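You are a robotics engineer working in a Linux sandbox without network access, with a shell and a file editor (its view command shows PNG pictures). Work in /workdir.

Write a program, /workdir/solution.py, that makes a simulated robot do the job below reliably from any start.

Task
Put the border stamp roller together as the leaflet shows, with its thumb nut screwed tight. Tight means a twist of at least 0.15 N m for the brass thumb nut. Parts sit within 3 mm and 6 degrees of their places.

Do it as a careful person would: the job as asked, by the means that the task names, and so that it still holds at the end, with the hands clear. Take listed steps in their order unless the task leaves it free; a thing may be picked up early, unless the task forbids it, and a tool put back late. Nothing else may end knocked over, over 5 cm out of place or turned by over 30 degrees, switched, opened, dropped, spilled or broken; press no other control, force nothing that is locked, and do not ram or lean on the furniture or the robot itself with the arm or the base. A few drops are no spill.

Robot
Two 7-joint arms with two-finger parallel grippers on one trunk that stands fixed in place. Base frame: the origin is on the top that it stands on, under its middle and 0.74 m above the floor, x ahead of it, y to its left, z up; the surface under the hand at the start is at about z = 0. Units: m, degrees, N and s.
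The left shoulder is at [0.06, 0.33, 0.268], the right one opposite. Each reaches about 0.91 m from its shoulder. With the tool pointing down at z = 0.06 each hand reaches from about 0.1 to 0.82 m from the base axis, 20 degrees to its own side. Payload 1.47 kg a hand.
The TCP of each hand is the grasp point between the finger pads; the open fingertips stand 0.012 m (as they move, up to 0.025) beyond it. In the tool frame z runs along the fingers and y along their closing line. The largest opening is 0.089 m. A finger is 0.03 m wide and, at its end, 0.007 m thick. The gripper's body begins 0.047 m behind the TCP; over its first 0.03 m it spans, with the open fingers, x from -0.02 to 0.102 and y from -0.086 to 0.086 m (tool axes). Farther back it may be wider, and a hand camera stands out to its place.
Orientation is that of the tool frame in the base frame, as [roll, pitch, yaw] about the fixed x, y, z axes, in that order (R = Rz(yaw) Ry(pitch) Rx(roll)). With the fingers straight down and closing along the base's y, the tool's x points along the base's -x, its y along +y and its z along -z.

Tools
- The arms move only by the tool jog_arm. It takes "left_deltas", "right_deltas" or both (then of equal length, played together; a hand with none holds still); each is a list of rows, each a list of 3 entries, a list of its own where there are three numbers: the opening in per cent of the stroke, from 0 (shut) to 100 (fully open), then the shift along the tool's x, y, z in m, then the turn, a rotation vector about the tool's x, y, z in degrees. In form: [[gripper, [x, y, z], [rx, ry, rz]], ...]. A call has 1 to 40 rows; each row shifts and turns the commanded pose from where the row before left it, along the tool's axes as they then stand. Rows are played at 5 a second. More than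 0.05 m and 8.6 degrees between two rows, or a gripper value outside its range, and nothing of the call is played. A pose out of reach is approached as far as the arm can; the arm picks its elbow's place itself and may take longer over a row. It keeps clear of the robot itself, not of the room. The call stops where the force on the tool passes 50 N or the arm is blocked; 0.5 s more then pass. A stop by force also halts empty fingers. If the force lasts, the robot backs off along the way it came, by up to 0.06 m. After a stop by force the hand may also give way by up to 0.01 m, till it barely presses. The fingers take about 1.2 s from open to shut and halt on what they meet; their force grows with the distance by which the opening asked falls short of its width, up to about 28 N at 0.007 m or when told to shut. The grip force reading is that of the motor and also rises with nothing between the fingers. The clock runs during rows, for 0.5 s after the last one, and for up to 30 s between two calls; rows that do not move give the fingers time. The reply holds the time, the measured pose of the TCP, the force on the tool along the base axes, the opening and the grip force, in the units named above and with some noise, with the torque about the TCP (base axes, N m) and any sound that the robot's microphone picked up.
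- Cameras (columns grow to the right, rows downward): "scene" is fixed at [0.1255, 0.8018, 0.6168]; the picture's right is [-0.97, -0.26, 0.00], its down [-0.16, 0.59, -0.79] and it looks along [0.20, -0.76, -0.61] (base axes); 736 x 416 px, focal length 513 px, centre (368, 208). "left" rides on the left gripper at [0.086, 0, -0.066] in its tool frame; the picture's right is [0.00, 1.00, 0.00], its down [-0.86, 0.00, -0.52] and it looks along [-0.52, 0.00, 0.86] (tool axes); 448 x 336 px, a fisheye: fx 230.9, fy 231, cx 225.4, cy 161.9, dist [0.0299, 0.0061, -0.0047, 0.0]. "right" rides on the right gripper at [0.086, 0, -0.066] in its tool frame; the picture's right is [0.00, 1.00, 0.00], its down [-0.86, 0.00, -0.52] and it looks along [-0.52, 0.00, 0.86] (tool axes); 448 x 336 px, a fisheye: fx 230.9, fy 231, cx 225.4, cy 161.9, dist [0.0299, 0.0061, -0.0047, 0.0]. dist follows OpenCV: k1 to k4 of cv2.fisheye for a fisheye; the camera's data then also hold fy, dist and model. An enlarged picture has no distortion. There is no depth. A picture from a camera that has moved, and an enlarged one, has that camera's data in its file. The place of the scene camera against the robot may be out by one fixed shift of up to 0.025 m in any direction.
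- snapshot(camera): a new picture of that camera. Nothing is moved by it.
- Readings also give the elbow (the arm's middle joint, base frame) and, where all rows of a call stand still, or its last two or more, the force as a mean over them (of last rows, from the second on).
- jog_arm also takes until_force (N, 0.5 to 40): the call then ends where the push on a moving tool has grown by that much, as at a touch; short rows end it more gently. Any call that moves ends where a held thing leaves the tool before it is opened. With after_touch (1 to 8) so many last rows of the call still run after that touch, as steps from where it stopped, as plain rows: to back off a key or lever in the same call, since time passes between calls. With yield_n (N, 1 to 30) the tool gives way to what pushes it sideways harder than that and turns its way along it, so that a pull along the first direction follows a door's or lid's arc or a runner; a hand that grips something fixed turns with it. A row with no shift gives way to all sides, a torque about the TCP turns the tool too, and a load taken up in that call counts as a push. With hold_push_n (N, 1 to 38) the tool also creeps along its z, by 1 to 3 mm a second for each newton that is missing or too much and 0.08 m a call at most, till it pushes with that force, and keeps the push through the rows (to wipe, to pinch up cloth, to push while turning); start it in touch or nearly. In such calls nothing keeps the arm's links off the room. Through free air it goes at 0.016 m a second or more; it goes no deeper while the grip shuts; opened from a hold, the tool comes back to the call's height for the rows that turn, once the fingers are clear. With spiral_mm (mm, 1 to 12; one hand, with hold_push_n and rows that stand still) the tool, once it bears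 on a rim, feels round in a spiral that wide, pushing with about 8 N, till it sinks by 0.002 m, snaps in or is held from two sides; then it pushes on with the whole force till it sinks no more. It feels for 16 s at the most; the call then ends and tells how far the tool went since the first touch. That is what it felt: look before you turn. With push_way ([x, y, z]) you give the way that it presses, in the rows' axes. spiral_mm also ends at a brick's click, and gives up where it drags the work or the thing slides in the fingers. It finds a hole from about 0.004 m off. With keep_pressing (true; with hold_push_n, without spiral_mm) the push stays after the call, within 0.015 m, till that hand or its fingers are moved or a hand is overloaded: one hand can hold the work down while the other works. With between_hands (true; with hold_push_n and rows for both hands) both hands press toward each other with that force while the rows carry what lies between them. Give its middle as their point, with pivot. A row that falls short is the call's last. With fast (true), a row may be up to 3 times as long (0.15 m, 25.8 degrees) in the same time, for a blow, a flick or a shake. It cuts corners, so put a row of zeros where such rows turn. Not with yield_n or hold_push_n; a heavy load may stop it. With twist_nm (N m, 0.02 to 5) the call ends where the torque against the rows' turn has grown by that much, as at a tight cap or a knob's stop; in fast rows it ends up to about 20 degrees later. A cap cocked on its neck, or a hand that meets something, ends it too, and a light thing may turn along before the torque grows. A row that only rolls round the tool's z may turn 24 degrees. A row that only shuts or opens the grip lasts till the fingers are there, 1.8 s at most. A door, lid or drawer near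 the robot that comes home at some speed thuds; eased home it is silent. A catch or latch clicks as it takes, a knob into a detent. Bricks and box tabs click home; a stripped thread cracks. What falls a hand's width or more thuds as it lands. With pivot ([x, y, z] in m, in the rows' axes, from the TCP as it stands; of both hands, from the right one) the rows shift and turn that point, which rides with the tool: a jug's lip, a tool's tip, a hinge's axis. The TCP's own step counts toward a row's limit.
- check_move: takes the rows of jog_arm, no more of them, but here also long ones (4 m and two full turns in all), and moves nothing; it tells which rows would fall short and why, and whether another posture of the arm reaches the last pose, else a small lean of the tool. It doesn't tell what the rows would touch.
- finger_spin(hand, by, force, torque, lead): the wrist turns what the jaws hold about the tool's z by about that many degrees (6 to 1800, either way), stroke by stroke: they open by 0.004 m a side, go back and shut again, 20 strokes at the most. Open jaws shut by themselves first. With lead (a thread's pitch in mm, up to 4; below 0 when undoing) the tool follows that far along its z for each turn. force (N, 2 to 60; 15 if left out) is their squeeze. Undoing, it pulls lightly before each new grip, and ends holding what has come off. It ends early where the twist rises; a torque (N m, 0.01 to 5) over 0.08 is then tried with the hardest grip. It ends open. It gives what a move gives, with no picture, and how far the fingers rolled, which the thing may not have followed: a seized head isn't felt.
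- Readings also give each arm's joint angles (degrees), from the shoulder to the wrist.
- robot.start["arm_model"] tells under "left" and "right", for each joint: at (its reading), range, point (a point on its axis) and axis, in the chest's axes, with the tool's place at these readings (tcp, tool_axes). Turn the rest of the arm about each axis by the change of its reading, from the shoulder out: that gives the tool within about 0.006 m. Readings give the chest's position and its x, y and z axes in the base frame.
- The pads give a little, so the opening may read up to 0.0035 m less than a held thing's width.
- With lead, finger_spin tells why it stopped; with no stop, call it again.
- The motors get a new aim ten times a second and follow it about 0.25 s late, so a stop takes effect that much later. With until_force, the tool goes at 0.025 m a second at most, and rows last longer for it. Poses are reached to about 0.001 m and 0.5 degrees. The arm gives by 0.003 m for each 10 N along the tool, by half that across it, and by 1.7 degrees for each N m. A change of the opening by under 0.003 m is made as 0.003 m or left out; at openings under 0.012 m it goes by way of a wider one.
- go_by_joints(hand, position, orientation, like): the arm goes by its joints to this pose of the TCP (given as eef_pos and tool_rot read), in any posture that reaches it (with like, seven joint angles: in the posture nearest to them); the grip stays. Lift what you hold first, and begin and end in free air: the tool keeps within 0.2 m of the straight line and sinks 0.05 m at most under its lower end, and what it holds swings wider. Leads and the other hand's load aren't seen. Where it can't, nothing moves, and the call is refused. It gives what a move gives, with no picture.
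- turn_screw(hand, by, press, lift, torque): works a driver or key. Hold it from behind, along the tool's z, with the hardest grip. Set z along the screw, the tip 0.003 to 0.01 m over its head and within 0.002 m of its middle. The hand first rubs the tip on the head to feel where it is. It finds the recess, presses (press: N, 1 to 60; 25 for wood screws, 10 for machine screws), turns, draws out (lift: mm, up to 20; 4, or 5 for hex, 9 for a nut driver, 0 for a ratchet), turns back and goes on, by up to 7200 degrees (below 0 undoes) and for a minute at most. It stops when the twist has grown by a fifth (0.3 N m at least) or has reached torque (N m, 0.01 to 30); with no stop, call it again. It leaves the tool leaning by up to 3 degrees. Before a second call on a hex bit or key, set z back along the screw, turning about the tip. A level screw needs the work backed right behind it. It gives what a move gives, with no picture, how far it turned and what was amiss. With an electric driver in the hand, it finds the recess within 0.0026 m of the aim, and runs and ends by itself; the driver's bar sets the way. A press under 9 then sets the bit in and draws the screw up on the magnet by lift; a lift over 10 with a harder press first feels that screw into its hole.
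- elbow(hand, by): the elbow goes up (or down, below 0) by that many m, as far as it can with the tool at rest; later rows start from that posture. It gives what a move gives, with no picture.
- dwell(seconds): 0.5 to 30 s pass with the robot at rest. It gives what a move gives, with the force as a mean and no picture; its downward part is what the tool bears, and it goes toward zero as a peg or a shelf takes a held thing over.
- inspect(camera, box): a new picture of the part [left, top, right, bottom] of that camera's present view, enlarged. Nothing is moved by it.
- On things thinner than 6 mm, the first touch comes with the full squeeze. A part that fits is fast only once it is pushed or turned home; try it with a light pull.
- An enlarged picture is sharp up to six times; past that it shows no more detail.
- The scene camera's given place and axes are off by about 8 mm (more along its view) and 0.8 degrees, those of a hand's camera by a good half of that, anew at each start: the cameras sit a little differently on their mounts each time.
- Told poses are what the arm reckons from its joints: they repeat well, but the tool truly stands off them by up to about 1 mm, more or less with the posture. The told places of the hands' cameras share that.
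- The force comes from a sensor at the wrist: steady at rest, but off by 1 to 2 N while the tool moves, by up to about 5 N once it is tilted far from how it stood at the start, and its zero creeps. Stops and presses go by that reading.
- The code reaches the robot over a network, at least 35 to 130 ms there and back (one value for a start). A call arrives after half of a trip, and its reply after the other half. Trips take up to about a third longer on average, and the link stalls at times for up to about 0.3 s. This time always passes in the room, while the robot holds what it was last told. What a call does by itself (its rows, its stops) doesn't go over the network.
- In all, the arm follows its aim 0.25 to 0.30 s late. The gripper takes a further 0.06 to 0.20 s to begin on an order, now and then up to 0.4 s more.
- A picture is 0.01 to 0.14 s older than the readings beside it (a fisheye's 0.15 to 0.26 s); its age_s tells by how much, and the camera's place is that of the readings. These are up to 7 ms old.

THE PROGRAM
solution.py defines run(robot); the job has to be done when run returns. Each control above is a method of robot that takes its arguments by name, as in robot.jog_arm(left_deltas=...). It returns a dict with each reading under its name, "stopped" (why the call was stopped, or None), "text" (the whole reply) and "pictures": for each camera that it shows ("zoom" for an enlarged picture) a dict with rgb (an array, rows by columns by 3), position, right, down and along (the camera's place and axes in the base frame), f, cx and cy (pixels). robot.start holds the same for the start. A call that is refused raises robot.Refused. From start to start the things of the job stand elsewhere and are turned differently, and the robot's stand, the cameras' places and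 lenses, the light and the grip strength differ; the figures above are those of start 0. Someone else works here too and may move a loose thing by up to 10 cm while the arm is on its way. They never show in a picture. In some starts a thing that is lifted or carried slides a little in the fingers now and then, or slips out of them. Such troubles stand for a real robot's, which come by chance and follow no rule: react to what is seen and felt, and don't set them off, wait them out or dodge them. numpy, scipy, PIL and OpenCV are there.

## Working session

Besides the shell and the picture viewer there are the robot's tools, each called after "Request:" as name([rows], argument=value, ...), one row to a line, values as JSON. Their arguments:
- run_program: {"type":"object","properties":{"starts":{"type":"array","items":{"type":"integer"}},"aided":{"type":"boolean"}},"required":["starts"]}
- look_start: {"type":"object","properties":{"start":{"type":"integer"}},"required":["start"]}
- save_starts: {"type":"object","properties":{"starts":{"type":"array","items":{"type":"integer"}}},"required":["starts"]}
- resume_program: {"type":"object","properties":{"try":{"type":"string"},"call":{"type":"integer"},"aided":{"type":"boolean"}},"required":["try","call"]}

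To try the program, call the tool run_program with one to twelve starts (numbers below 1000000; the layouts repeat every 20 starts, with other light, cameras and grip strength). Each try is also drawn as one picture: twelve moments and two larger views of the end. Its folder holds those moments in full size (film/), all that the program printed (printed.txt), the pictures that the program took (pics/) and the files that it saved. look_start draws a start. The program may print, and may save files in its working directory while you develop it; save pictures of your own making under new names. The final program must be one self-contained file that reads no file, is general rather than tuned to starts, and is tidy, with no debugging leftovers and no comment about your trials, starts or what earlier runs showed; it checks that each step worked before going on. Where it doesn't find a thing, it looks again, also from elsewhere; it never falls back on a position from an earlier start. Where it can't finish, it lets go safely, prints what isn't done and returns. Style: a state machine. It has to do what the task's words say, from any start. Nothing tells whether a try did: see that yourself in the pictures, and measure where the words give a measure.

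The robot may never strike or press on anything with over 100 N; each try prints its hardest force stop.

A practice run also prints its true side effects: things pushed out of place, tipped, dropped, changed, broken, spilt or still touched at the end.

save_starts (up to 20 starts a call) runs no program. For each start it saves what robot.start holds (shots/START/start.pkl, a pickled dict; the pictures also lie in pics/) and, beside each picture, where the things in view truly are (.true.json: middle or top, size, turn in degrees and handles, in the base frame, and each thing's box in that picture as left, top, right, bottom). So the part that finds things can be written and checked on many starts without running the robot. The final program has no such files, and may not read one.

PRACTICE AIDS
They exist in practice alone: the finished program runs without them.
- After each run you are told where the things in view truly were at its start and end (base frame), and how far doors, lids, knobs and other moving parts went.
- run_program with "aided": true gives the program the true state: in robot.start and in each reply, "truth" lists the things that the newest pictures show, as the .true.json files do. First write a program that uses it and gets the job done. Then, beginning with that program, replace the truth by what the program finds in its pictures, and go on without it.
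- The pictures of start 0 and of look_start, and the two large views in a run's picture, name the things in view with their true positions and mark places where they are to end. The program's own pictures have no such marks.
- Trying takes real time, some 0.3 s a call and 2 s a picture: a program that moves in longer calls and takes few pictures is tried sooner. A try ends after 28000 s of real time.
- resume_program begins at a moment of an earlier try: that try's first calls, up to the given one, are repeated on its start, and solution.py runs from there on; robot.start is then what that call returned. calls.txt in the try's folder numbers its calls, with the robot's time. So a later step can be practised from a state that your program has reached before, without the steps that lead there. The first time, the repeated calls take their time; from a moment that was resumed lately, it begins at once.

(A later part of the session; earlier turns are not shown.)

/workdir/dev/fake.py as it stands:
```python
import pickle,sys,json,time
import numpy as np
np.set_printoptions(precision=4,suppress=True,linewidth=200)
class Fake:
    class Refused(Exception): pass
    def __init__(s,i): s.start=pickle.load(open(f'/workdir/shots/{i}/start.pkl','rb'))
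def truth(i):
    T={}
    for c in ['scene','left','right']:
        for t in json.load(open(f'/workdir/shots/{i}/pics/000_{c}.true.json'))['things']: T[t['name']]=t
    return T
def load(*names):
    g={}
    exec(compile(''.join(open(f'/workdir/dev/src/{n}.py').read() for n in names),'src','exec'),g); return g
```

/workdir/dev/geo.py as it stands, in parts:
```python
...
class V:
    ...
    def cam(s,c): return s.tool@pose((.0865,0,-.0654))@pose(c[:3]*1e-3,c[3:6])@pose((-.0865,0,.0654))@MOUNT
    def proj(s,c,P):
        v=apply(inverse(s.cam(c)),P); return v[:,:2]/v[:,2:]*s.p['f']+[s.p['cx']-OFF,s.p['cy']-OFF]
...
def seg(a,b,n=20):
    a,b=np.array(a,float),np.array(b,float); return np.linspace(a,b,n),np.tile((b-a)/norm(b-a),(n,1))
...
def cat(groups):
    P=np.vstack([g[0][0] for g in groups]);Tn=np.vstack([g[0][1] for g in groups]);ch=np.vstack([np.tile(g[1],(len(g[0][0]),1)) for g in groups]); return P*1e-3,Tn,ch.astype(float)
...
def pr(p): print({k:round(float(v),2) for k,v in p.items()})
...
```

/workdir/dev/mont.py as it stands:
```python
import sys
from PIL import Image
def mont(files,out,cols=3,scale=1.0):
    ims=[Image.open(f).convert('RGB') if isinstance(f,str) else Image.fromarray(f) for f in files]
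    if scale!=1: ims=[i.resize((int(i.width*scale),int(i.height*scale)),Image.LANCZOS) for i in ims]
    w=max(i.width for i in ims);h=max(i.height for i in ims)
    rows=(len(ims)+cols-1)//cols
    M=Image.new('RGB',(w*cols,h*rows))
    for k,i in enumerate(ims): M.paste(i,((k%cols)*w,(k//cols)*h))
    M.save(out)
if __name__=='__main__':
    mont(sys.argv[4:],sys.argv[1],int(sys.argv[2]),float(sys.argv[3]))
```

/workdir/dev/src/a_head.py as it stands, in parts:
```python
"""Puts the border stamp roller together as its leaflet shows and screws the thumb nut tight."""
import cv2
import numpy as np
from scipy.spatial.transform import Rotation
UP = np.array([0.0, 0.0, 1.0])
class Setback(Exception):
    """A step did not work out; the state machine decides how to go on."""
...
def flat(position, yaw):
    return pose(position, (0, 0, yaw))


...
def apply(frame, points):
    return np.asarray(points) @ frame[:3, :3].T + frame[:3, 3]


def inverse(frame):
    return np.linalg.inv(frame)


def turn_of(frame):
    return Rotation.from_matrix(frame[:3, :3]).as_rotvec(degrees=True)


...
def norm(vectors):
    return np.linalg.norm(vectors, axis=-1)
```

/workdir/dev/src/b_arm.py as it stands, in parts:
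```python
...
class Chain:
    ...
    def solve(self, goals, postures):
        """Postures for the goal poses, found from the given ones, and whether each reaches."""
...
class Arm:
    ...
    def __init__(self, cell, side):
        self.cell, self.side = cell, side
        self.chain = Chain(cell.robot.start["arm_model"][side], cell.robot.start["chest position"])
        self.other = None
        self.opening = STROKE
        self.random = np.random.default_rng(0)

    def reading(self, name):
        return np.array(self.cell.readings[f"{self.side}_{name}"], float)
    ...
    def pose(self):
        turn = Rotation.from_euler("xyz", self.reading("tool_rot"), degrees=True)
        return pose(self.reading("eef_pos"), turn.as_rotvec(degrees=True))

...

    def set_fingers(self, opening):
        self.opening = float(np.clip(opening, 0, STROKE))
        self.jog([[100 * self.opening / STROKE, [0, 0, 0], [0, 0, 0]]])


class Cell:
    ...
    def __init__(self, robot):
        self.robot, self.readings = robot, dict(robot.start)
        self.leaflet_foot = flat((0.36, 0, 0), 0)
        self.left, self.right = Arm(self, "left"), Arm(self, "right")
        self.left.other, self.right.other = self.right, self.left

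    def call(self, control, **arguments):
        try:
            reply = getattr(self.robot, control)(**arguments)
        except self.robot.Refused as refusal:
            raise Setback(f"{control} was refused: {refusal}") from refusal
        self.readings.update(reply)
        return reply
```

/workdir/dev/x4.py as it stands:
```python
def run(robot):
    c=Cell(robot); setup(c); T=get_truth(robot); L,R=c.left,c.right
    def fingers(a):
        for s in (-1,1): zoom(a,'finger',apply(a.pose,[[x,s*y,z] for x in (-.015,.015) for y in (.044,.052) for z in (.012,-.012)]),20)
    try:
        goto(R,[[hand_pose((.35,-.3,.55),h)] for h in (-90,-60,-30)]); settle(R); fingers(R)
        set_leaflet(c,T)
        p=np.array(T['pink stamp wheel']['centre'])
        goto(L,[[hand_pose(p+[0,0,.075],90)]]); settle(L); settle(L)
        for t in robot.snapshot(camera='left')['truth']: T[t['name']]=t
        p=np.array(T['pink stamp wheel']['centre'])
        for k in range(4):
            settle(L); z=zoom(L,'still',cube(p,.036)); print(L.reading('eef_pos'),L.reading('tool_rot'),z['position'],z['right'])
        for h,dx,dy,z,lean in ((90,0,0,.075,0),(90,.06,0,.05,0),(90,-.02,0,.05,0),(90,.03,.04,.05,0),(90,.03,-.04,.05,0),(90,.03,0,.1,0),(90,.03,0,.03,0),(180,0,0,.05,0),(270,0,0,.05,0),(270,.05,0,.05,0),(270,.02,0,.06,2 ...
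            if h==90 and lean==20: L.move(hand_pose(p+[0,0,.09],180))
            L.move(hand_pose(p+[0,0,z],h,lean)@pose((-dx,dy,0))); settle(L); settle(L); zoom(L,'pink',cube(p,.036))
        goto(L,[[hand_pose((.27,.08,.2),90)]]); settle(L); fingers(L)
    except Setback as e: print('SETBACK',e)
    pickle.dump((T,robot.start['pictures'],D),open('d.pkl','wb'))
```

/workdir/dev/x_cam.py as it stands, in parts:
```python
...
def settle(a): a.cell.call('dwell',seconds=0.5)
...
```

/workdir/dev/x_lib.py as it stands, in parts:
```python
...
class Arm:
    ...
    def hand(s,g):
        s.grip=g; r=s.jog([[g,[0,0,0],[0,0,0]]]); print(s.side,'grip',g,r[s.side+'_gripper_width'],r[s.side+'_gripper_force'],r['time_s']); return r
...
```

View /workdir/dev/a.png

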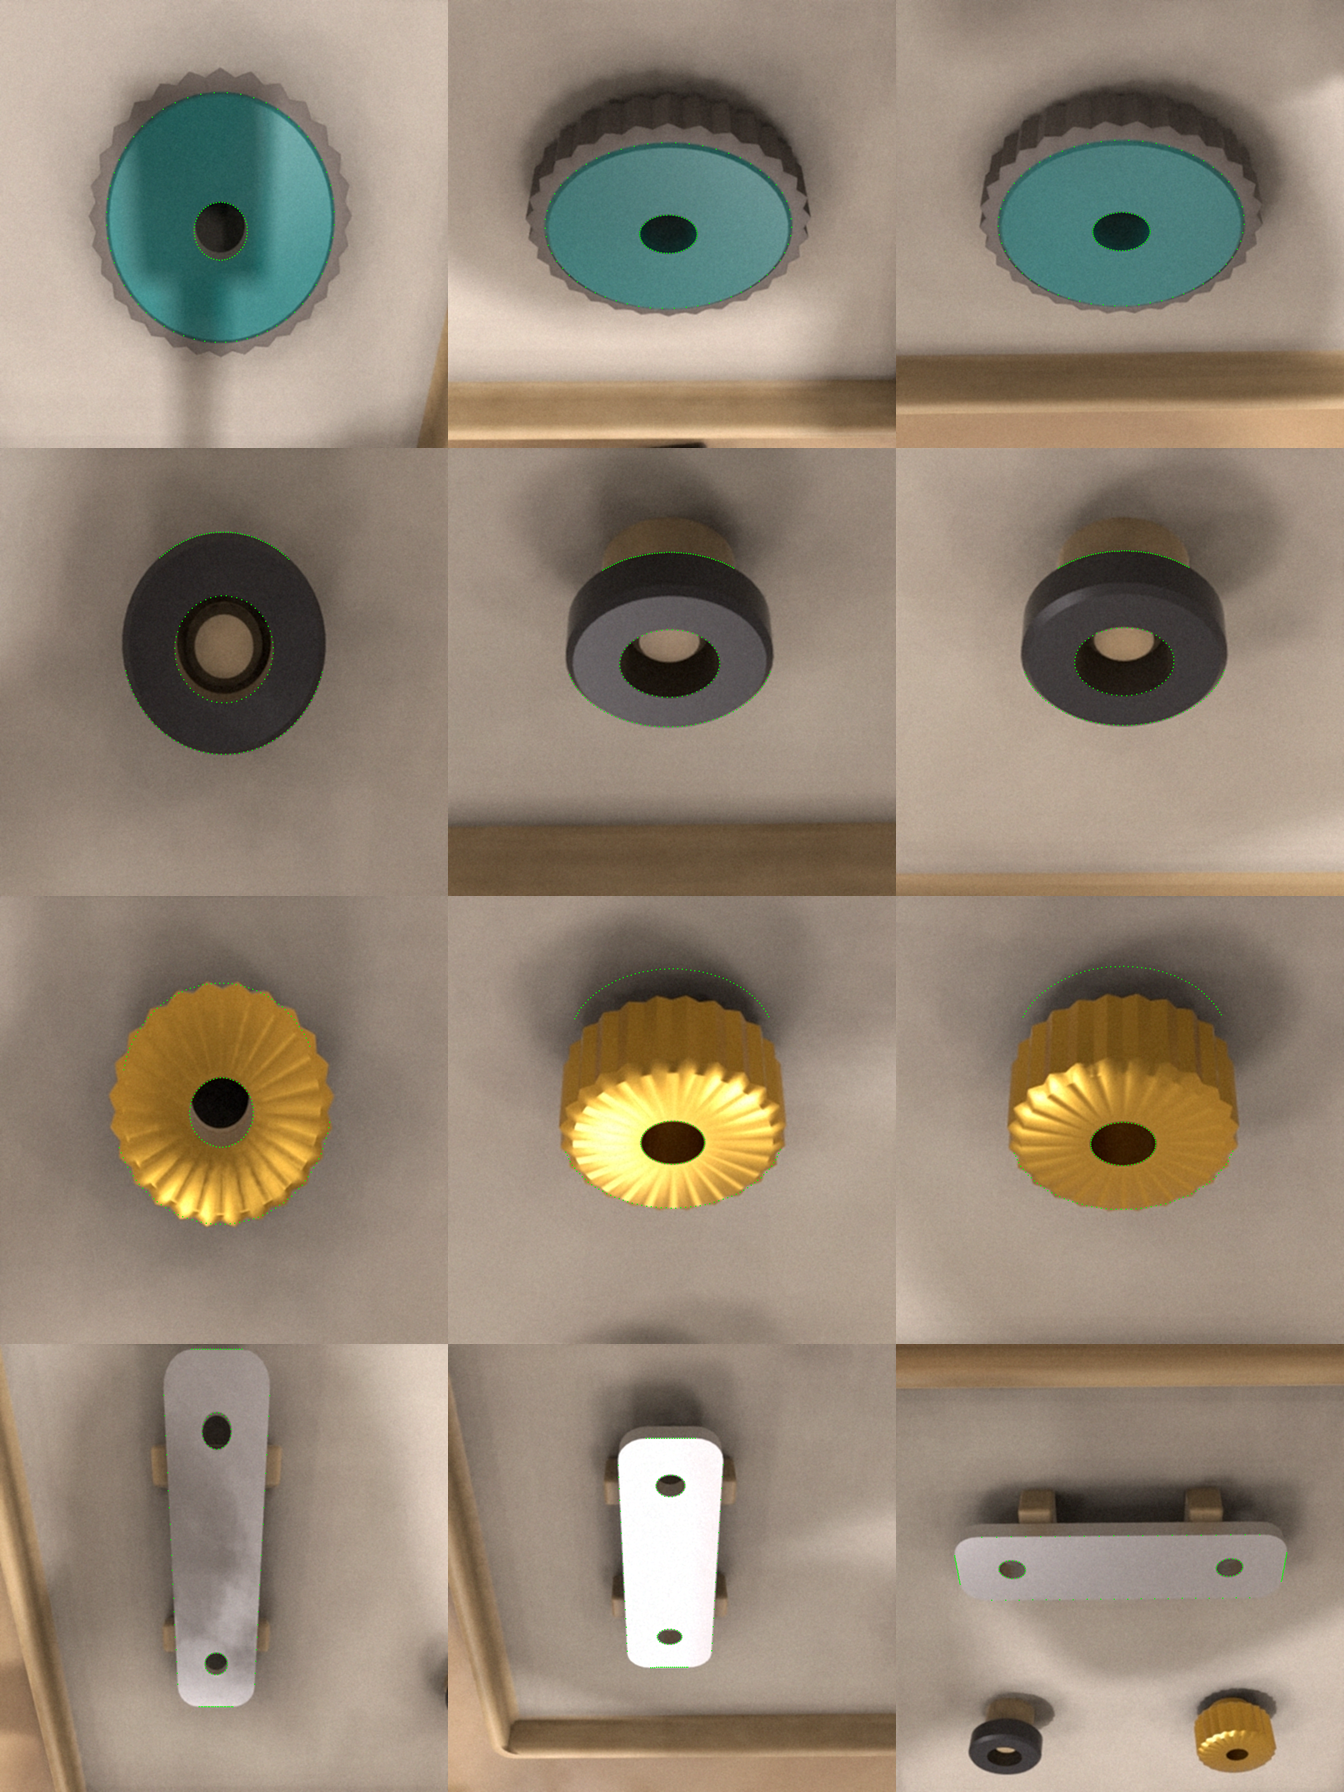

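```bash
cd /workdir/dev && cat > src/c_vision.py <<'EOF'


# ---------------------------------------------------------------- outlines and their fit to pictures

MM = 0.001

# How the colour changes outward across an edge; ANY takes every change.
ANY, LIGHTER, DARKER = (0, 0, 0), (0.33, 0.33, 0.33), (-0.33, -0.33, -0.33)
OFF_PINK, OFF_TEAL, OFF_BRASS, OFF_STEEL = (-1, 1, 0), (1, -1, 0), (-1, 0, 1), (1, 0, -1)


def edge(points, along, tone):
    """Rows of point (given in mm), direction and tone; seen from above, the inside is on the left."""
    return np.hstack(np.broadcast_arrays(np.array(points) * MM, along, np.array(tone, float)))


def line(start, end, tone, count=12):
    along = np.subtract(end, start)
    return edge(np.linspace(start, end, count), along / norm(along), tone)


def ring(radius, z, tone, x=0.0, count=40, middle=0.0, span=360.0):
    angles = np.radians(middle + span * ((np.arange(count) + 0.5) / count - 0.5))
    outward = np.stack([np.cos(angles), np.sin(angles), 0 * angles], 1)
    return edge(radius * outward + [x, 0, z], np.cross(UP, outward), tone)


def faces(edges, eye):
    """Whether the wall under each point of an outline faces the eye."""
    return (np.cross(edges[:, 3:6], UP) * (eye - edges[:, :3])).sum(1) > 0


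def silhouette(edges, depth, eye):
    """The outline of a solid that reaches down from these edges by the depth (mm)."""
    return edges - np.outer(faces(edges, eye), np.eye(9)[2] * depth * MM)


def post(radius, bottom, top, eye, count=10):
    """The two sides of an upright cylinder."""
    side = radius * np.cross(UP, eye) / norm(eye[:2])
    if norm(eye[:2]) < 0.2 * eye[2]:
        return np.empty((0, 9))
    return np.vstack([line(side + UP * bottom, side + UP * top, ANY, count),
                      line(-side + UP * top, -side + UP * bottom, ANY, count)])


def moved(edges, frame):
    return np.hstack([apply(frame, edges[:, :3]), edges[:, 3:6] @ frame[:3, :3].T, edges[:, 6:]])


def offset_poses(offsets):
    """Poses from rows of shift (mm) and turn (degrees)."""
    frames = np.tile(np.eye(4), (len(offsets), 1, 1))
    frames[:, :3, :3] = Rotation.from_rotvec(offsets[:, 3:], degrees=True).as_matrix()
    frames[:, :3, 3] = offsets[:, :3] * MM
    return frames


def to_pixels(lens, rays):
    """Where rays (camera axes) fall in a plain or a fisheye picture."""
    aside, depth = rays[..., :2], rays[..., 2:]
    if lens.get("model") == "fisheye":
        radius = np.maximum(norm(aside)[..., None], 1e-9)
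        angle = np.arctan2(radius, depth)
        plane = aside / radius * angle * np.polyval([*lens["dist"][::-1], 1], np.minimum(angle, 1.3) ** 2)
    else:
        plane = aside / np.maximum(depth, 1e-3)
    return plane * lens["f"] + [lens["cx"] - 0.5, lens["cy"] - 0.5]


class View:
    """A picture and the pose of the camera that took it."""

    def __init__(self, picture, camera):
        self.lens, self.camera = picture, camera
        image = picture["rgb"].astype(np.float32)
        self.images = {blur: cv2.GaussianBlur(image, (0, 0), blur) for blur in (1, 3)}

    def project(self, points):
        return to_pixels(self.lens, apply(inverse(self.camera), points))

    def holds(self, pixels, margin=3):
        return ((pixels > margin) & (pixels < np.array(self.images[1].shape[1::-1]) - 1 - margin)).all(-1)

    def colours(self, pixels, blur=1):
        """The colours at a two-dimensional array of pixels."""
        return cv2.remap(self.images[blur], np.clip(pixels, -9, 9999).astype(np.float32), None,
                         cv2.INTER_LINEAR, borderMode=cv2.BORDER_REPLICATE)

    def trace(self, edges, frames):
        """The pixels and outward normals of the edges, for each of the poses."""
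        turns, places = frames[:, :3, :3].transpose(0, 2, 1), frames[:, None, :3, 3]
        pixels = self.project(edges[:, :3] @ turns + places)
        along = self.project((edges[:, :3] + 0.1 * MM * edges[:, 3:6]) @ turns + places) - pixels
        return pixels, along[..., ::-1] * [-1, 1] / (norm(along)[..., None] + 1e-9)

    def contrast(self, pixels, normals, tones, blur=1):
        """How strongly the colour changes across the pixels in the way that the tones expect."""
        change = self.colours(pixels + blur * normals, blur) - self.colours(pixels - blur * normals, blur)
        return np.where(tones.any(-1), (change * tones).sum(-1), 0.5 * norm(change))

    def edge_offsets(self, pixels, normals, tones, reach):
        """How far along each normal the edge lies, and whether there is one."""
        steps = np.arange(-reach, reach + 0.1, 0.5)
        profile = self.contrast(pixels + steps[:, None, None] * normals, normals, tones)
        peak = (profile * (1 - 0.4 * (steps[:, None] / reach) ** 2)).argmax(0).clip(1, len(steps) - 2)
        before, top, after = (profile[peak + k, np.arange(len(pixels))] for k in (-1, 0, 1))
        finer = 0.25 * (before - after) / np.minimum(before - 2 * top + after, -1e-6)
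        return steps[peak] + finer.clip(-1, 1), (np.abs(finer) < 1) & (top > 4) & self.holds(pixels)


Match = namedtuple("Match", "pose support")


def match(views, outline, guess, spread):
    """The pose near the guess at which the outline fits best, and the share of it that is seen.

    The spread tells how far to search along and about the guess's axes (mm, degrees).
    """
    spread = np.array(spread, float)
    sights = [(view, outline(apply(inverse(guess), view.camera[:3, 3]))) for view in views]
    offsets = np.random.default_rng(0).uniform(-1, 1, (1500, 6)) * spread
    frames, score = guess @ offset_poses(offsets), 0
    for view, edges in sights:
        contrast = view.contrast(*view.trace(edges[::2], frames), edges[::2, 6:], blur=3)
        score = score + (contrast / (np.abs(contrast) + 12)).sum(1)
    seeds = [np.zeros(6), *offsets[np.argsort(-score)[:4]]]
    return max((refine(sights, guess, seed, spread) for seed in seeds), key=lambda fit: fit.support)


def refine(sights, guess, offset, spread):
    nudges = np.vstack([np.zeros(6), 0.01 * np.eye(6)])
    for reach in (8, 6, 4, 3, 3, 3):
        frames, rates, misses, found = guess @ offset_poses(offset + nudges), [], [], []
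        for view, edges in sights:
            pixels, normals = view.trace(edges, frames)
            miss, seen = view.edge_offsets(pixels[0], normals[0], edges[:, 6:], reach)
            rates.append(((pixels[1:] - pixels[0]) * normals[0]).sum(-1).T / 0.01)
            misses.append(miss)
            found.append(seen)
        rates, misses, found = np.vstack(rates), np.hstack(misses), np.hstack(found)
        step, stiffness = np.zeros(6), (3 / spread) ** 2
        for _ in range(4):
            weights = found / (1 + ((misses - rates @ step) / (0.25 * reach)) ** 2) ** 2
            step = np.linalg.solve(rates.T @ (weights[:, None] * rates) + np.diag(stiffness),
                                   rates.T @ (weights * misses) - stiffness * offset)
        offset = offset + step
    support = (found / (1 + (misses - rates @ step) ** 4)).mean()
    return Match(guess @ offset_poses(offset[None])[0], support)


def box_round(frame, reach, height):
    """Points round an upright cylinder on the frame."""
    return apply(frame, np.vstack([ring(reach / MM, z, ANY, count=8)[:, :3] for z in (0, height / MM)]))


def finger_outline(eye):
    """The edges of the open fingers that the hand's camera sees against the background."""
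    corners = np.array([[-14.25, 44.4, -24], [-14.36, 44.4, 7], [-10, 44.4, 10.45], [11, 44.4, 10.45],
                        [14, 47.5, 11.55], [14, 51, 11.55], [15, 52.17, 9], [15, 52.2, 1],
                        [8, 58.37, -6], [8, 58.5, -25]]).reshape(-1, 2, 3)
    return np.vstack([line(end, start, LIGHTER, 16) for start, end in corners]
                     + [line(start, end, LIGHTER, 16) for start, end in corners * [1, -1, 1]])


class Camera:
    """The camera on a hand."""

    def __init__(self, arm):
        self.arm, self.lens = arm, arm.cell.robot.start["pictures"][arm.side]
        told = pose(self.lens["position"])
        told[:3, :3] = Rotation.from_matrix(
            np.transpose([self.lens[axis] for axis in ("right", "down", "along")])).as_matrix()
        self.mount, self.calibrated = inverse(arm.pose) @ told, False

    def wide(self):
        self.arm.settle()
        picture = self.arm.cell.call("snapshot", camera=self.arm.side)["pictures"][self.arm.side]
        return View(picture, self.arm.pose @ self.mount)

    def zoom(self, points):
        """An enlarged picture that holds the points."""
        self.arm.settle()
        camera, size = self.arm.pose @ self.mount, np.array(self.lens["rgb"].shape[1::-1])
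        pixels = to_pixels(self.lens, apply(inverse(camera), points))
        low = np.clip(pixels.min(0) - 4, 0, size - 40)
        high = np.clip(pixels.max(0) + 4, low + 40, size)
        reply = self.arm.cell.call("inspect", camera=self.arm.side, box=[int(v) for v in (*low, *high)])
        return View(reply["pictures"]["zoom"], camera)

    def calibrate(self):
        """Finds how the camera truly sits on the hand, from its view of the open fingers."""
        tool = self.arm.pose
        corners = apply(tool, finger_outline(None)[:, :3])
        views = [self.zoom(np.vstack([half + margin * MM for margin in np.vstack([6 * np.eye(3), -6 * np.eye(3)])]))
                 for half in np.split(corners, 2)]
        fit = match(views, finger_outline, tool, (6, 6, 6, 0.6, 0.6, 0.6))
        fit = match(views, finger_outline, fit.pose, (2, 2, 2, 1, 1, 1))
        if fit.support < 0.6:
            raise Setback(f"the {self.arm.side} camera does not see its fingers clearly")
        self.mount, self.calibrated = inverse(fit.pose) @ tool @ self.mount, True
EOF
cat > src/d_parts.py <<'EOF'


# ---------------------------------------------------------------- the roller's parts
# A part's frame lies in the middle of its underside. The handle's lies under the axle, with x
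# toward the grip.

STUD_TOP, PIN_X, BLOCK_TOP = 0.049, 0.052, 0.033


def wheel_outline(height, tone):
    return lambda eye: np.vstack([ring(22.42, height - 0.65, tone, count=80), ring(5.24, height, ANY, count=24)])


def spacer_outline(eye):
    return np.vstack([silhouette(ring(10.9, 5.4, LIGHTER, count=60), 4.7, eye), ring(5.27, 6, ANY, count=30)])


def nut_outline(eye):
    return np.vstack([silhouette(ring(11.6, 13.2, OFF_BRASS, count=50), 9, eye), ring(3.36, 14, ANY, count=36)])


def plate_outline(eye):
    half = np.vstack([line((-32, -11.05, 4), (32, -11.05, 4), ANY, 24), line((39.05, -5, 4), (39.05, 5, 4), ANY, 8),
                      ring(3.14, 4, ANY, x=26, count=24)])
    return np.vstack([half, moved(half, flat((0, 0, 0), 180))])


def block_outline(eye):
    """The block's top edges where they stand out against what lies behind them, and its pin."""
    top = np.vstack([line((41, -10.7, 32.1), (63, -10.7, 32.1), LIGHTER), line((65.6, -8, 32.1), (65.6, 8, 32.1), LIGHTER),
                     line((63, 10.7, 32.1), (41, 10.7, 32.1), LIGHTER), line((38.3, 8, 32.1), (38.3, -8, 32.1), LIGHTER)])
    return np.vstack([top[~faces(top, eye)], ring(2.87, 40, DARKER, x=51.95, count=20)])


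def stud_outline(eye):
    return np.vstack([ring(2.0, 49, ANY, count=16), post(2.9, 39, 46, eye)])


def handle_outline(eye):
    tongue = [ring(16, 4, OFF_STEEL, middle=180, span=180), line((1, -16, 4), (34, -13.5, 4), OFF_STEEL),
              line((34, 13.5, 4), (1, 16, 4), OFF_STEEL)]
    return np.vstack([block_outline(eye), stud_outline(eye), *tongue])


Part = namedtuple("Part", "name outline width length height seat")
PINK = Part("pink wheel", wheel_outline(12, OFF_PINK), 0.052, 0.052, 0.012, pose((0, 0, 0.004)))
SPACER = Part("spacer", spacer_outline, 0.022, 0.022, 0.006, pose((0, 0, 0.016)))
TEAL = Part("teal wheel", wheel_outline(10, OFF_TEAL), 0.052, 0.052, 0.010, pose((0, 0, 0.022)))
PLATE = Part("side plate", plate_outline, 0.022, 0.078, 0.004, pose((PIN_X / 2, 0, BLOCK_TOP)))
NUT = Part("thumb nut", nut_outline, 0.024, 0.024, 0.014, pose((0, 0, 0.037)))
PARTS = (PINK, SPACER, TEAL, PLATE, NUT)
EOF
python - <<'EOF'
s=open('src/a_head.py').read()
s=s.replace('import cv2\n','from collections import namedtuple\n\nimport cv2\n')
open('src/a_head.py','w').write(s)
s=open('src/b_arm.py').read()
s=s.replace('''        self.random = np.random.default_rng(0)
''','''        self.random = np.random.default_rng(0)
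        self.camera = Camera(self)
''')
s=s.replace('''    def set_fingers(''','''    def settle(self):
        if not self.cell.at_rest:
            self.cell.call("dwell", seconds=0.6)

    def set_fingers(''')
s=s.replace('''        self.robot, self.readings = robot, dict(robot.start)
''','''        self.robot, self.readings, self.at_rest = robot, dict(robot.start), False
''')
s=s.replace('''        self.readings.update(reply)
''','''        self.readings.update(reply)
        self.at_rest = control in ("dwell", "snapshot", "inspect")
''')
open('src/b_arm.py','w').write(s)
EOF
cat > dv.py <<'EOF'
from fake import *
import cv2
from mont import mont
globals().update(G:=load('a_head','b_arm','c_vision','d_parts'))
def cam_pose(pic):
    T=np.eye(4); T[:3,:3]=Rotation.from_matrix(np.array([pic['right'],pic['down'],pic['along']]).T).as_matrix(); T[:3,3]=pic['position']; return T
MOUNT=pose((.0865,0,-.0654),(-24.41,-24.41,87.55))
def draw(view,outline,fit,scale=1,text=''):
    im=cv2.resize(view.lens['rgb'],None,fx=scale,fy=scale,interpolation=cv2.INTER_CUBIC)
    e=outline(apply(inverse(fit.pose),view.camera[:3,3])); p,n=view.trace(e,fit.pose[None]); m,ok=view.edge_offsets(p[0],n[0],e[:,6:],3)
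    for q,mm,o in zip(p[0],m,ok):
        if abs(q).max()<5000: cv2.circle(im,tuple(((q+.5)*scale-.5).round().astype(int)),1,(0,255,0) if o and abs(mm)<1 else (255,0,0),-1)
    cv2.putText(im,f'{text} {fit.support:.2f}',(4,16),0,.55,(0,0,255),2)
    return im
def calib(ds):
    tool=ds[0]['pose']; views=[View(d['pic'],tool@MOUNT) for d in ds]
    fit=match(views,finger_outline,tool,(6,6,6,.6,.6,.6)); fit=match(views,finger_outline,fit.pose,(2,2,2,1,1,1))
    return inverse(fit.pose)@tool@MOUNT,fit,views
def off(F): return np.r_[F[:3,3]*1e3,turn_of(F)].round(2)
EOF
cat > t9.py <<'EOF'
from dv import *
ims=[]
for run in ('006_start0','006_start6','006_start8','006_start9','005_start4'):
    T,S,D=pickle.load(open(f'../runs/{run}/d.pkl','rb'))
    for side in('right','left'):
        t=time.time(); M,fit,views=calib([d for d in D if d['tag']=='finger' and d['side']==side]); print(run,side,(M[:3,3]-MOUNT[:3,3])*1e3,turn_of(M@inverse(MOUNT)),fit.support,time.time()-t)
ims.append(draw(views[0],finger_outline,fit))
for tag,o in (('pink',PINK),('teal stamp wheel',TEAL),('black spacer',SPACER),('brass thumb nut',NUT),('steel side plate',PLATE),('handle',None)):
    t=T[{'pink':'pink stamp wheel','handle':'roller handle'}.get(tag,tag)]
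    g=flat(np.array(t['centre'])-[0,0,o.height/2],t['yaw']) if o else flat(t['centre'][:2]+[0],t['yaw'])@pose((-.081,0,0))
    out=o.outline if o else handle_outline
    for k,d in enumerate([d for d in D if d['tag']==tag]):
        v=View(d['pic'],d['pose']@M); fit=match([v],out,g@pose((.003,-.002,0),(0,0,2)),(6,6,2,.3,.3,5 if o in(None,PLATE) else .1)); print(tag,off(inverse(g)@fit.pose),round(fit.support,2))
        if k<3 or not o: ims.append(draw(v,out,fit))
mont(ims,'a.png',6,.7)
EOF
python t9.py
```

```text
006_start0 right [-3.292  -2.7596 -2.1131] [-0.015  -0.2095  0.4011] 0.4891500948967792 0.19688892364501953
006_start0 left [ 0.5114 -2.4348 -3.5094] [ 0.1455  0.0762 -0.1633] 0.4961351966496343 0.20084786415100098
006_start6 right [ 1.0902 -1.8131 -1.4557] [ 0.0308 -0.0917  0.4406] 0.4992024745599453 0.18683862686157227
006_start6 left [ 2.3222 -1.0819 -5.1039] [-0.2789  0.3289  0.1863] 0.49533957762543046 0.1897292137145996
006_start8 right [ 0.8806 -1.1994  0.4305] [-0.2665  0.0121 -0.1073] 0.49909768700365403 0.17218756675720215
006_start8 left [ 0.9938 -1.2557  0.1763] [-0.4488 -0.1952 -0.027 ] 0.49748289531014456 0.17103862762451172
006_start9 right [1.0361 3.661  3.1205] [-0.2871 -0.087   0.3599] 0.4956587347239093 0.19063854217529297
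006_start9 left [-3.1225  2.2233 -1.7848] [ 0.0018 -0.0276 -0.202 ] 0.497107408679687 0.1732797622680664
005_start4 right [-2.1726 -3.5114  4.6625] [-0.0948 -0.1926  0.0771] 0.49894060533097767 0.1760404109954834
005_start4 left [-3.3184 -1.5225 -1.2212] [-0.357  -0.1353  0.0488] 0.4791775261294008 0.17644596099853516
pink [-0.54 -0.26  0.52 -0.    0.    2.  ] 0.99
pink [-0.16 -0.27  0.33 -0.   -0.01  2.  ] 0.98
pink [-0.53 -0.29  0.48  0.02  0.02  2.  ] 1.0
pink [-0.21 -0.82  0.63 -0.02  0.01  2.  ] 1.0
pink [-0.12 -0.61  0.54 -0.    0.01  2.  ] 1.0
pink [-0.2  -0.15  0.2   0.    0.02  2.  ] 0.99
pink [-0.15 -0.31  0.68  0.02 -0.02  2.  ] 1.0
teal stamp wheel [-0.03  0.66  0.21 -0.   -0.01  2.  ] 0.96
teal stamp wheel [0.1  0.64 0.79 0.   0.05 2.  ] 0.98
teal stamp wheel [ 0.09  0.63  0.7  -0.06  0.    2.  ] 0.95
black spacer [ 0.27  0.33  1.13 -0.    0.    2.  ] 0.93
black spacer [ 0.31  0.59  0.67  0.01 -0.    2.  ] 0.98
black spacer [ 0.24  0.53  0.82 -0.01 -0.    2.  ] 0.93
brass thumb nut [-0.27  0.65  0.58 -0.   -0.    2.  ] 0.59
brass thumb nut [-0.92  0.52  0.09  0.01  0.    2.  ] 0.66
brass thumb nut [-0.12 -0.11  0.3  -0.02 -0.    2.  ] 0.66
steel side plate [ 0.13  0.6   0.61 -0.    0.    0.12] 0.98
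steel side plate [0.72 0.5  1.17 0.   0.02 0.09] 0.98
steel side plate [ 0.37  0.16  0.62 -0.03 -0.    0.1 ] 0.95
handle [ 0.58  0.09  0.7   0.06  0.04 -0.01] 0.81
handle [ 0.65  0.16  0.77  0.03  0.02 -0.07] 0.91
handle [ 1.1  -0.11  1.05 -0.    0.03  0.13] 0.86
handle [ 0.65  0.07  1.16 -0.01  0.07 -0.08] 0.88
handle [ 0.37 -0.15  1.16  0.    0.03  0.03] 0.83
handle [ 0.36 -0.07  1.   -0.03  0.03 -0.14] 0.79
handle [ 0.62 -0.28  0.72 -0.05  0.03 -0.06] 0.82
handle [ 0.69 -0.35  0.74 -0.01  0.04  0.08] 0.93
```

View /workdir/dev/a.png

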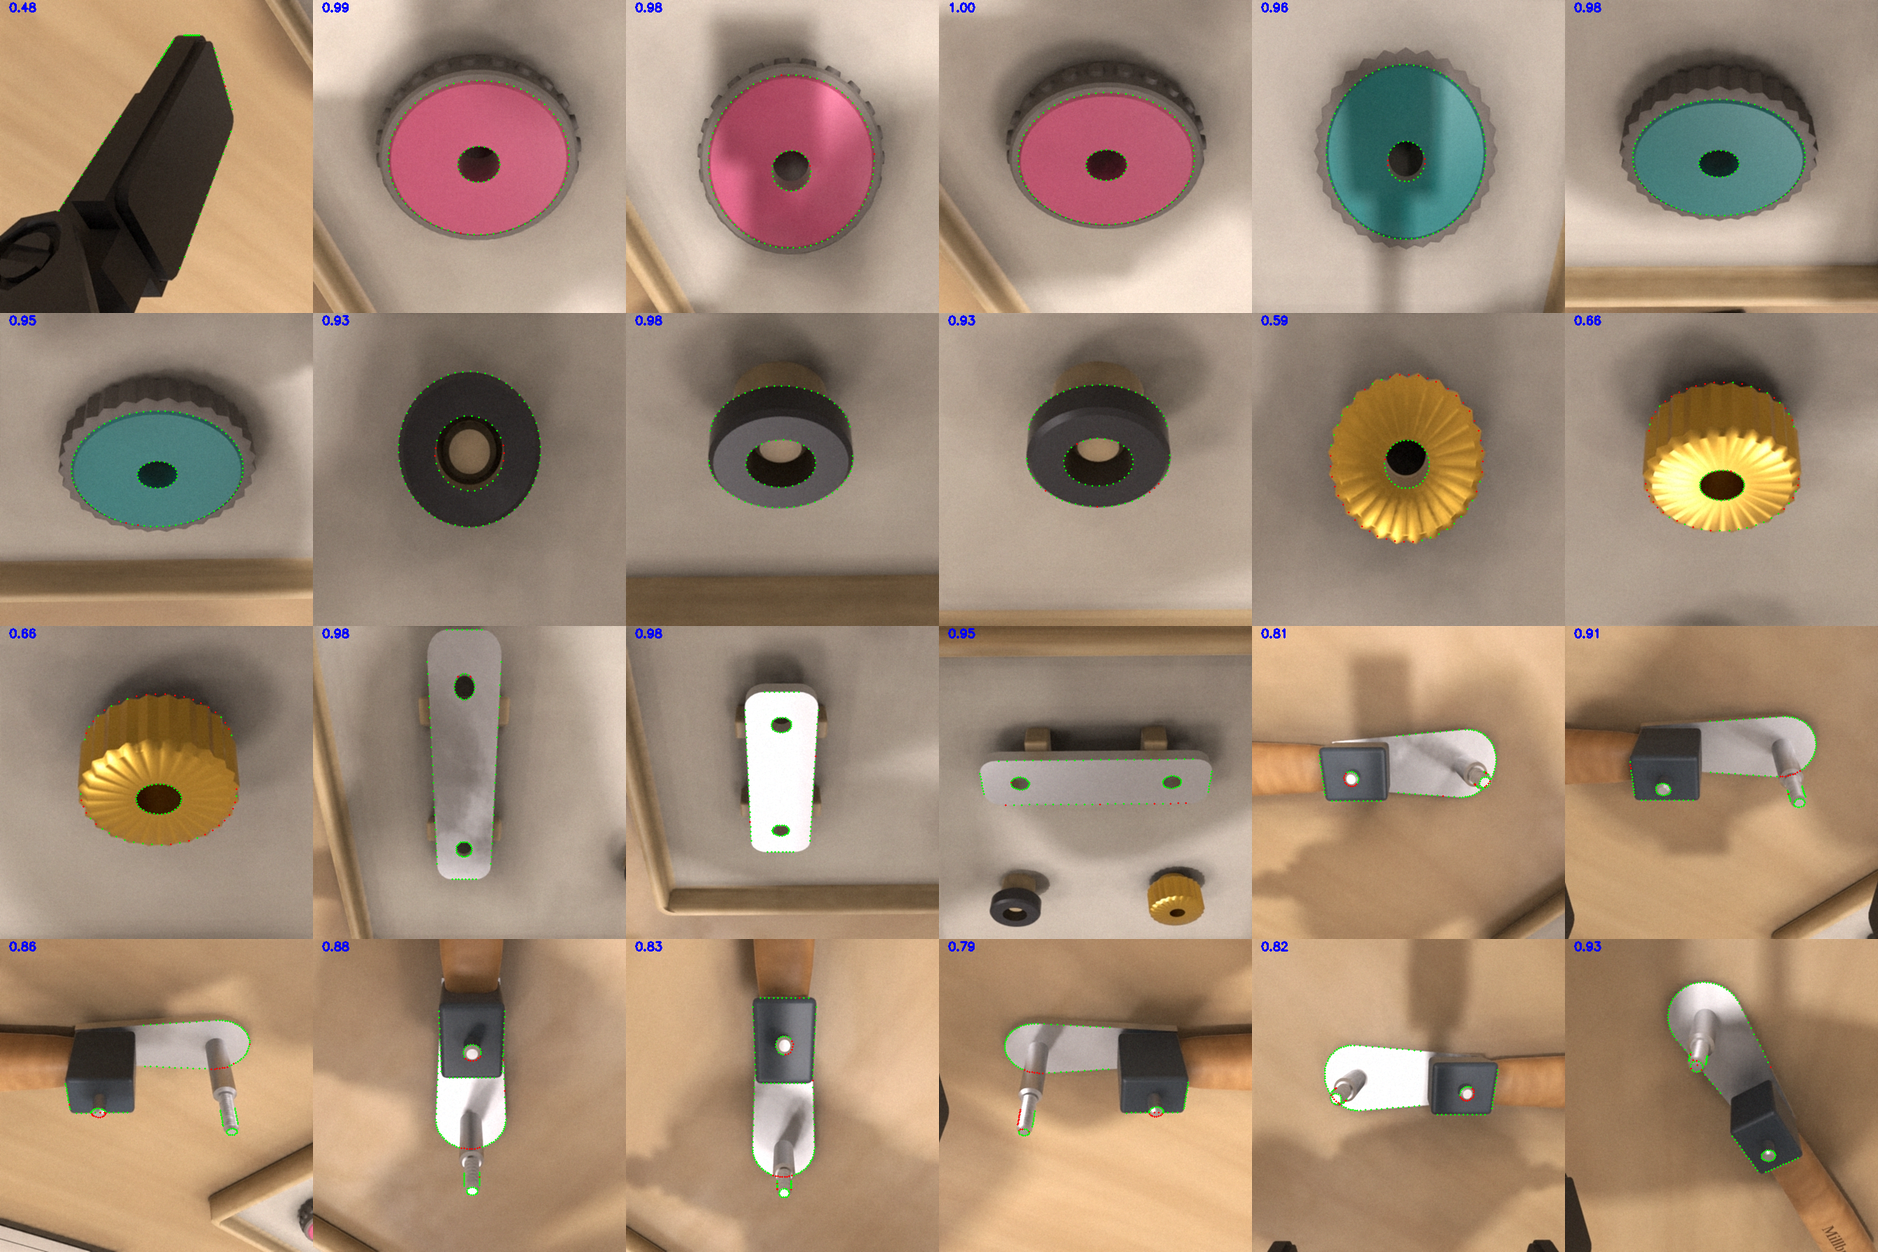

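```bash
cd /workdir/dev && cat > t10.py <<'EOF'
from t7 import *
A=[0,0,0]
tag='brass thumb nut'
vs=[V(d,'tool') for d in D if d['tag']==tag]
v=vs[0]; a=np.radians(np.arange(0,360,.5)); r=np.arange(10,13.5,.02)
P=np.stack([335.43+r[:,None]*np.cos(a),-178.65+r[:,None]*np.sin(a),20+0*r[:,None]*a],-1)*1e-3
u=v.proj(C,P.reshape(-1,3)).reshape(len(r),len(a),2).astype(np.float32); im=cv2.remap(v.p['rgb'],u[...,0],u[...,1],1).astype(float)
y=(im[...,0]-im[...,2])/(im.sum(-1)+20); R=10+.02*(y>.15).sum(0); F=np.fft.rfft(R-R.mean())/len(R)*2; k=np.abs(F[5:]).argmax()+5; print(k,abs(F[k]),np.degrees(np.angle(F[k]))/k,R.mean(),np.percentile(R,[2,98]))
N=k
def model(p,v,k):
    F=flat((p['x']*1e-3,p['y']*1e-3,0),p['yaw']); e0=v.cam(C)[:3,3]*1e3-[335.4,-178.6,0]; g=[]
    for j in range(2*N):
        a0,a1=np.pi/N*j,np.pi/N*(j+1); r0,r1=(p['ro'],p['ri'])[::1 if j%2==0 else -1]
        am=(a0+a1)/2+np.radians(Y0); f=(np.cos(am)*e0[0]+np.sin(am)*e0[1]-11.6)/np.hypot(*e0[:2])
        if abs(f)<.5 and np.hypot(*e0[:2])>40: continue
        z=p['zb'] if f>0 else p['z']
        Pp,Tn=seg([r0*np.cos(a0),r0*np.sin(a0),z],[r1*np.cos(a1),r1*np.sin(a1),z],5); g.append(((Pp[1:4],Tn[1:4]),[-1,0,1]))
    g.append((ring(p['h'],p['zh']),A))
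    P,Tn,ch=cat(g); o=np.array([p.get(f'{a}{k}',0) for a in 'xyz'])*1e-3
    return C,apply(F,P)+o,Tn@F[:3,:3].T,ch
Y0=-np.degrees(np.angle(F[k]))/k
par=dict(x=335.43,y=-178.65,yaw=Y0,ro=12,ri=11.2,z=20,zb=11,h=3.36,zh=20.8)
par=solve(vs,model,par,widths=(7,5,4,3))
ex={f'{a}{k}':0. for k in range(len(vs)) for a in 'xyz'}; par.update(ex)
par=solve(vs,model,par,widths=(4,3,2,2),prior={n:.1 for n in ex},show=(3,3,.7)); pr(par)
# plate rests
vs=[V(d,'tool') for d in D if d['tag']=='steel side plate']; F=flat((.38957,-.1103,0),-61.88)
X,Y=np.meshgrid(np.arange(-45,45,.1),np.arange(-20,20,.1)); ims=[]
for v in vs:
    u=v.proj(C,apply(F,np.stack([X,Y,14.6+0*X],-1).reshape(-1,3)*1e-3)).reshape(*X.shape,2).astype(np.float32); im=cv2.remap(v.p['rgb'],u[...,0],u[...,1],1)
    for x in range(-20,21,5): cv2.line(im,(450+x*10,0),(450+x*10,60),(255,0,0),1)
    ims.append(im)
mont([cv2.imread('a.png')[...,::-1].copy()[:,:900]]+ims,'b.png',2)
EOF
python t10.py
```

```text
median res px 0.199 156
[-3.3091 -1.6241 -1.1819 -0.4067 -0.1406  0.0184]
24 0.26944945607871723 -5.645622812998227 11.726333333333333 [11.32   12.1524]
median res px 0.553 513
median res px 0.139 515
{'x': 335.44, 'y': -178.63, 'yaw': 5.68, 'ro': 11.98, 'ri': 11.3, 'z': 19.97, 'zb': 11.46, 'h': 3.36, 'zh': 20.77, 'x0': 0.02, 'y0': 0.13, 'z0': 0.01, 'x1': -0.09, 'y1': -0.02, 'z1': -0.07, 'x2': 0.02, 'y2': -0.03, 'z2': 0.03}
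```

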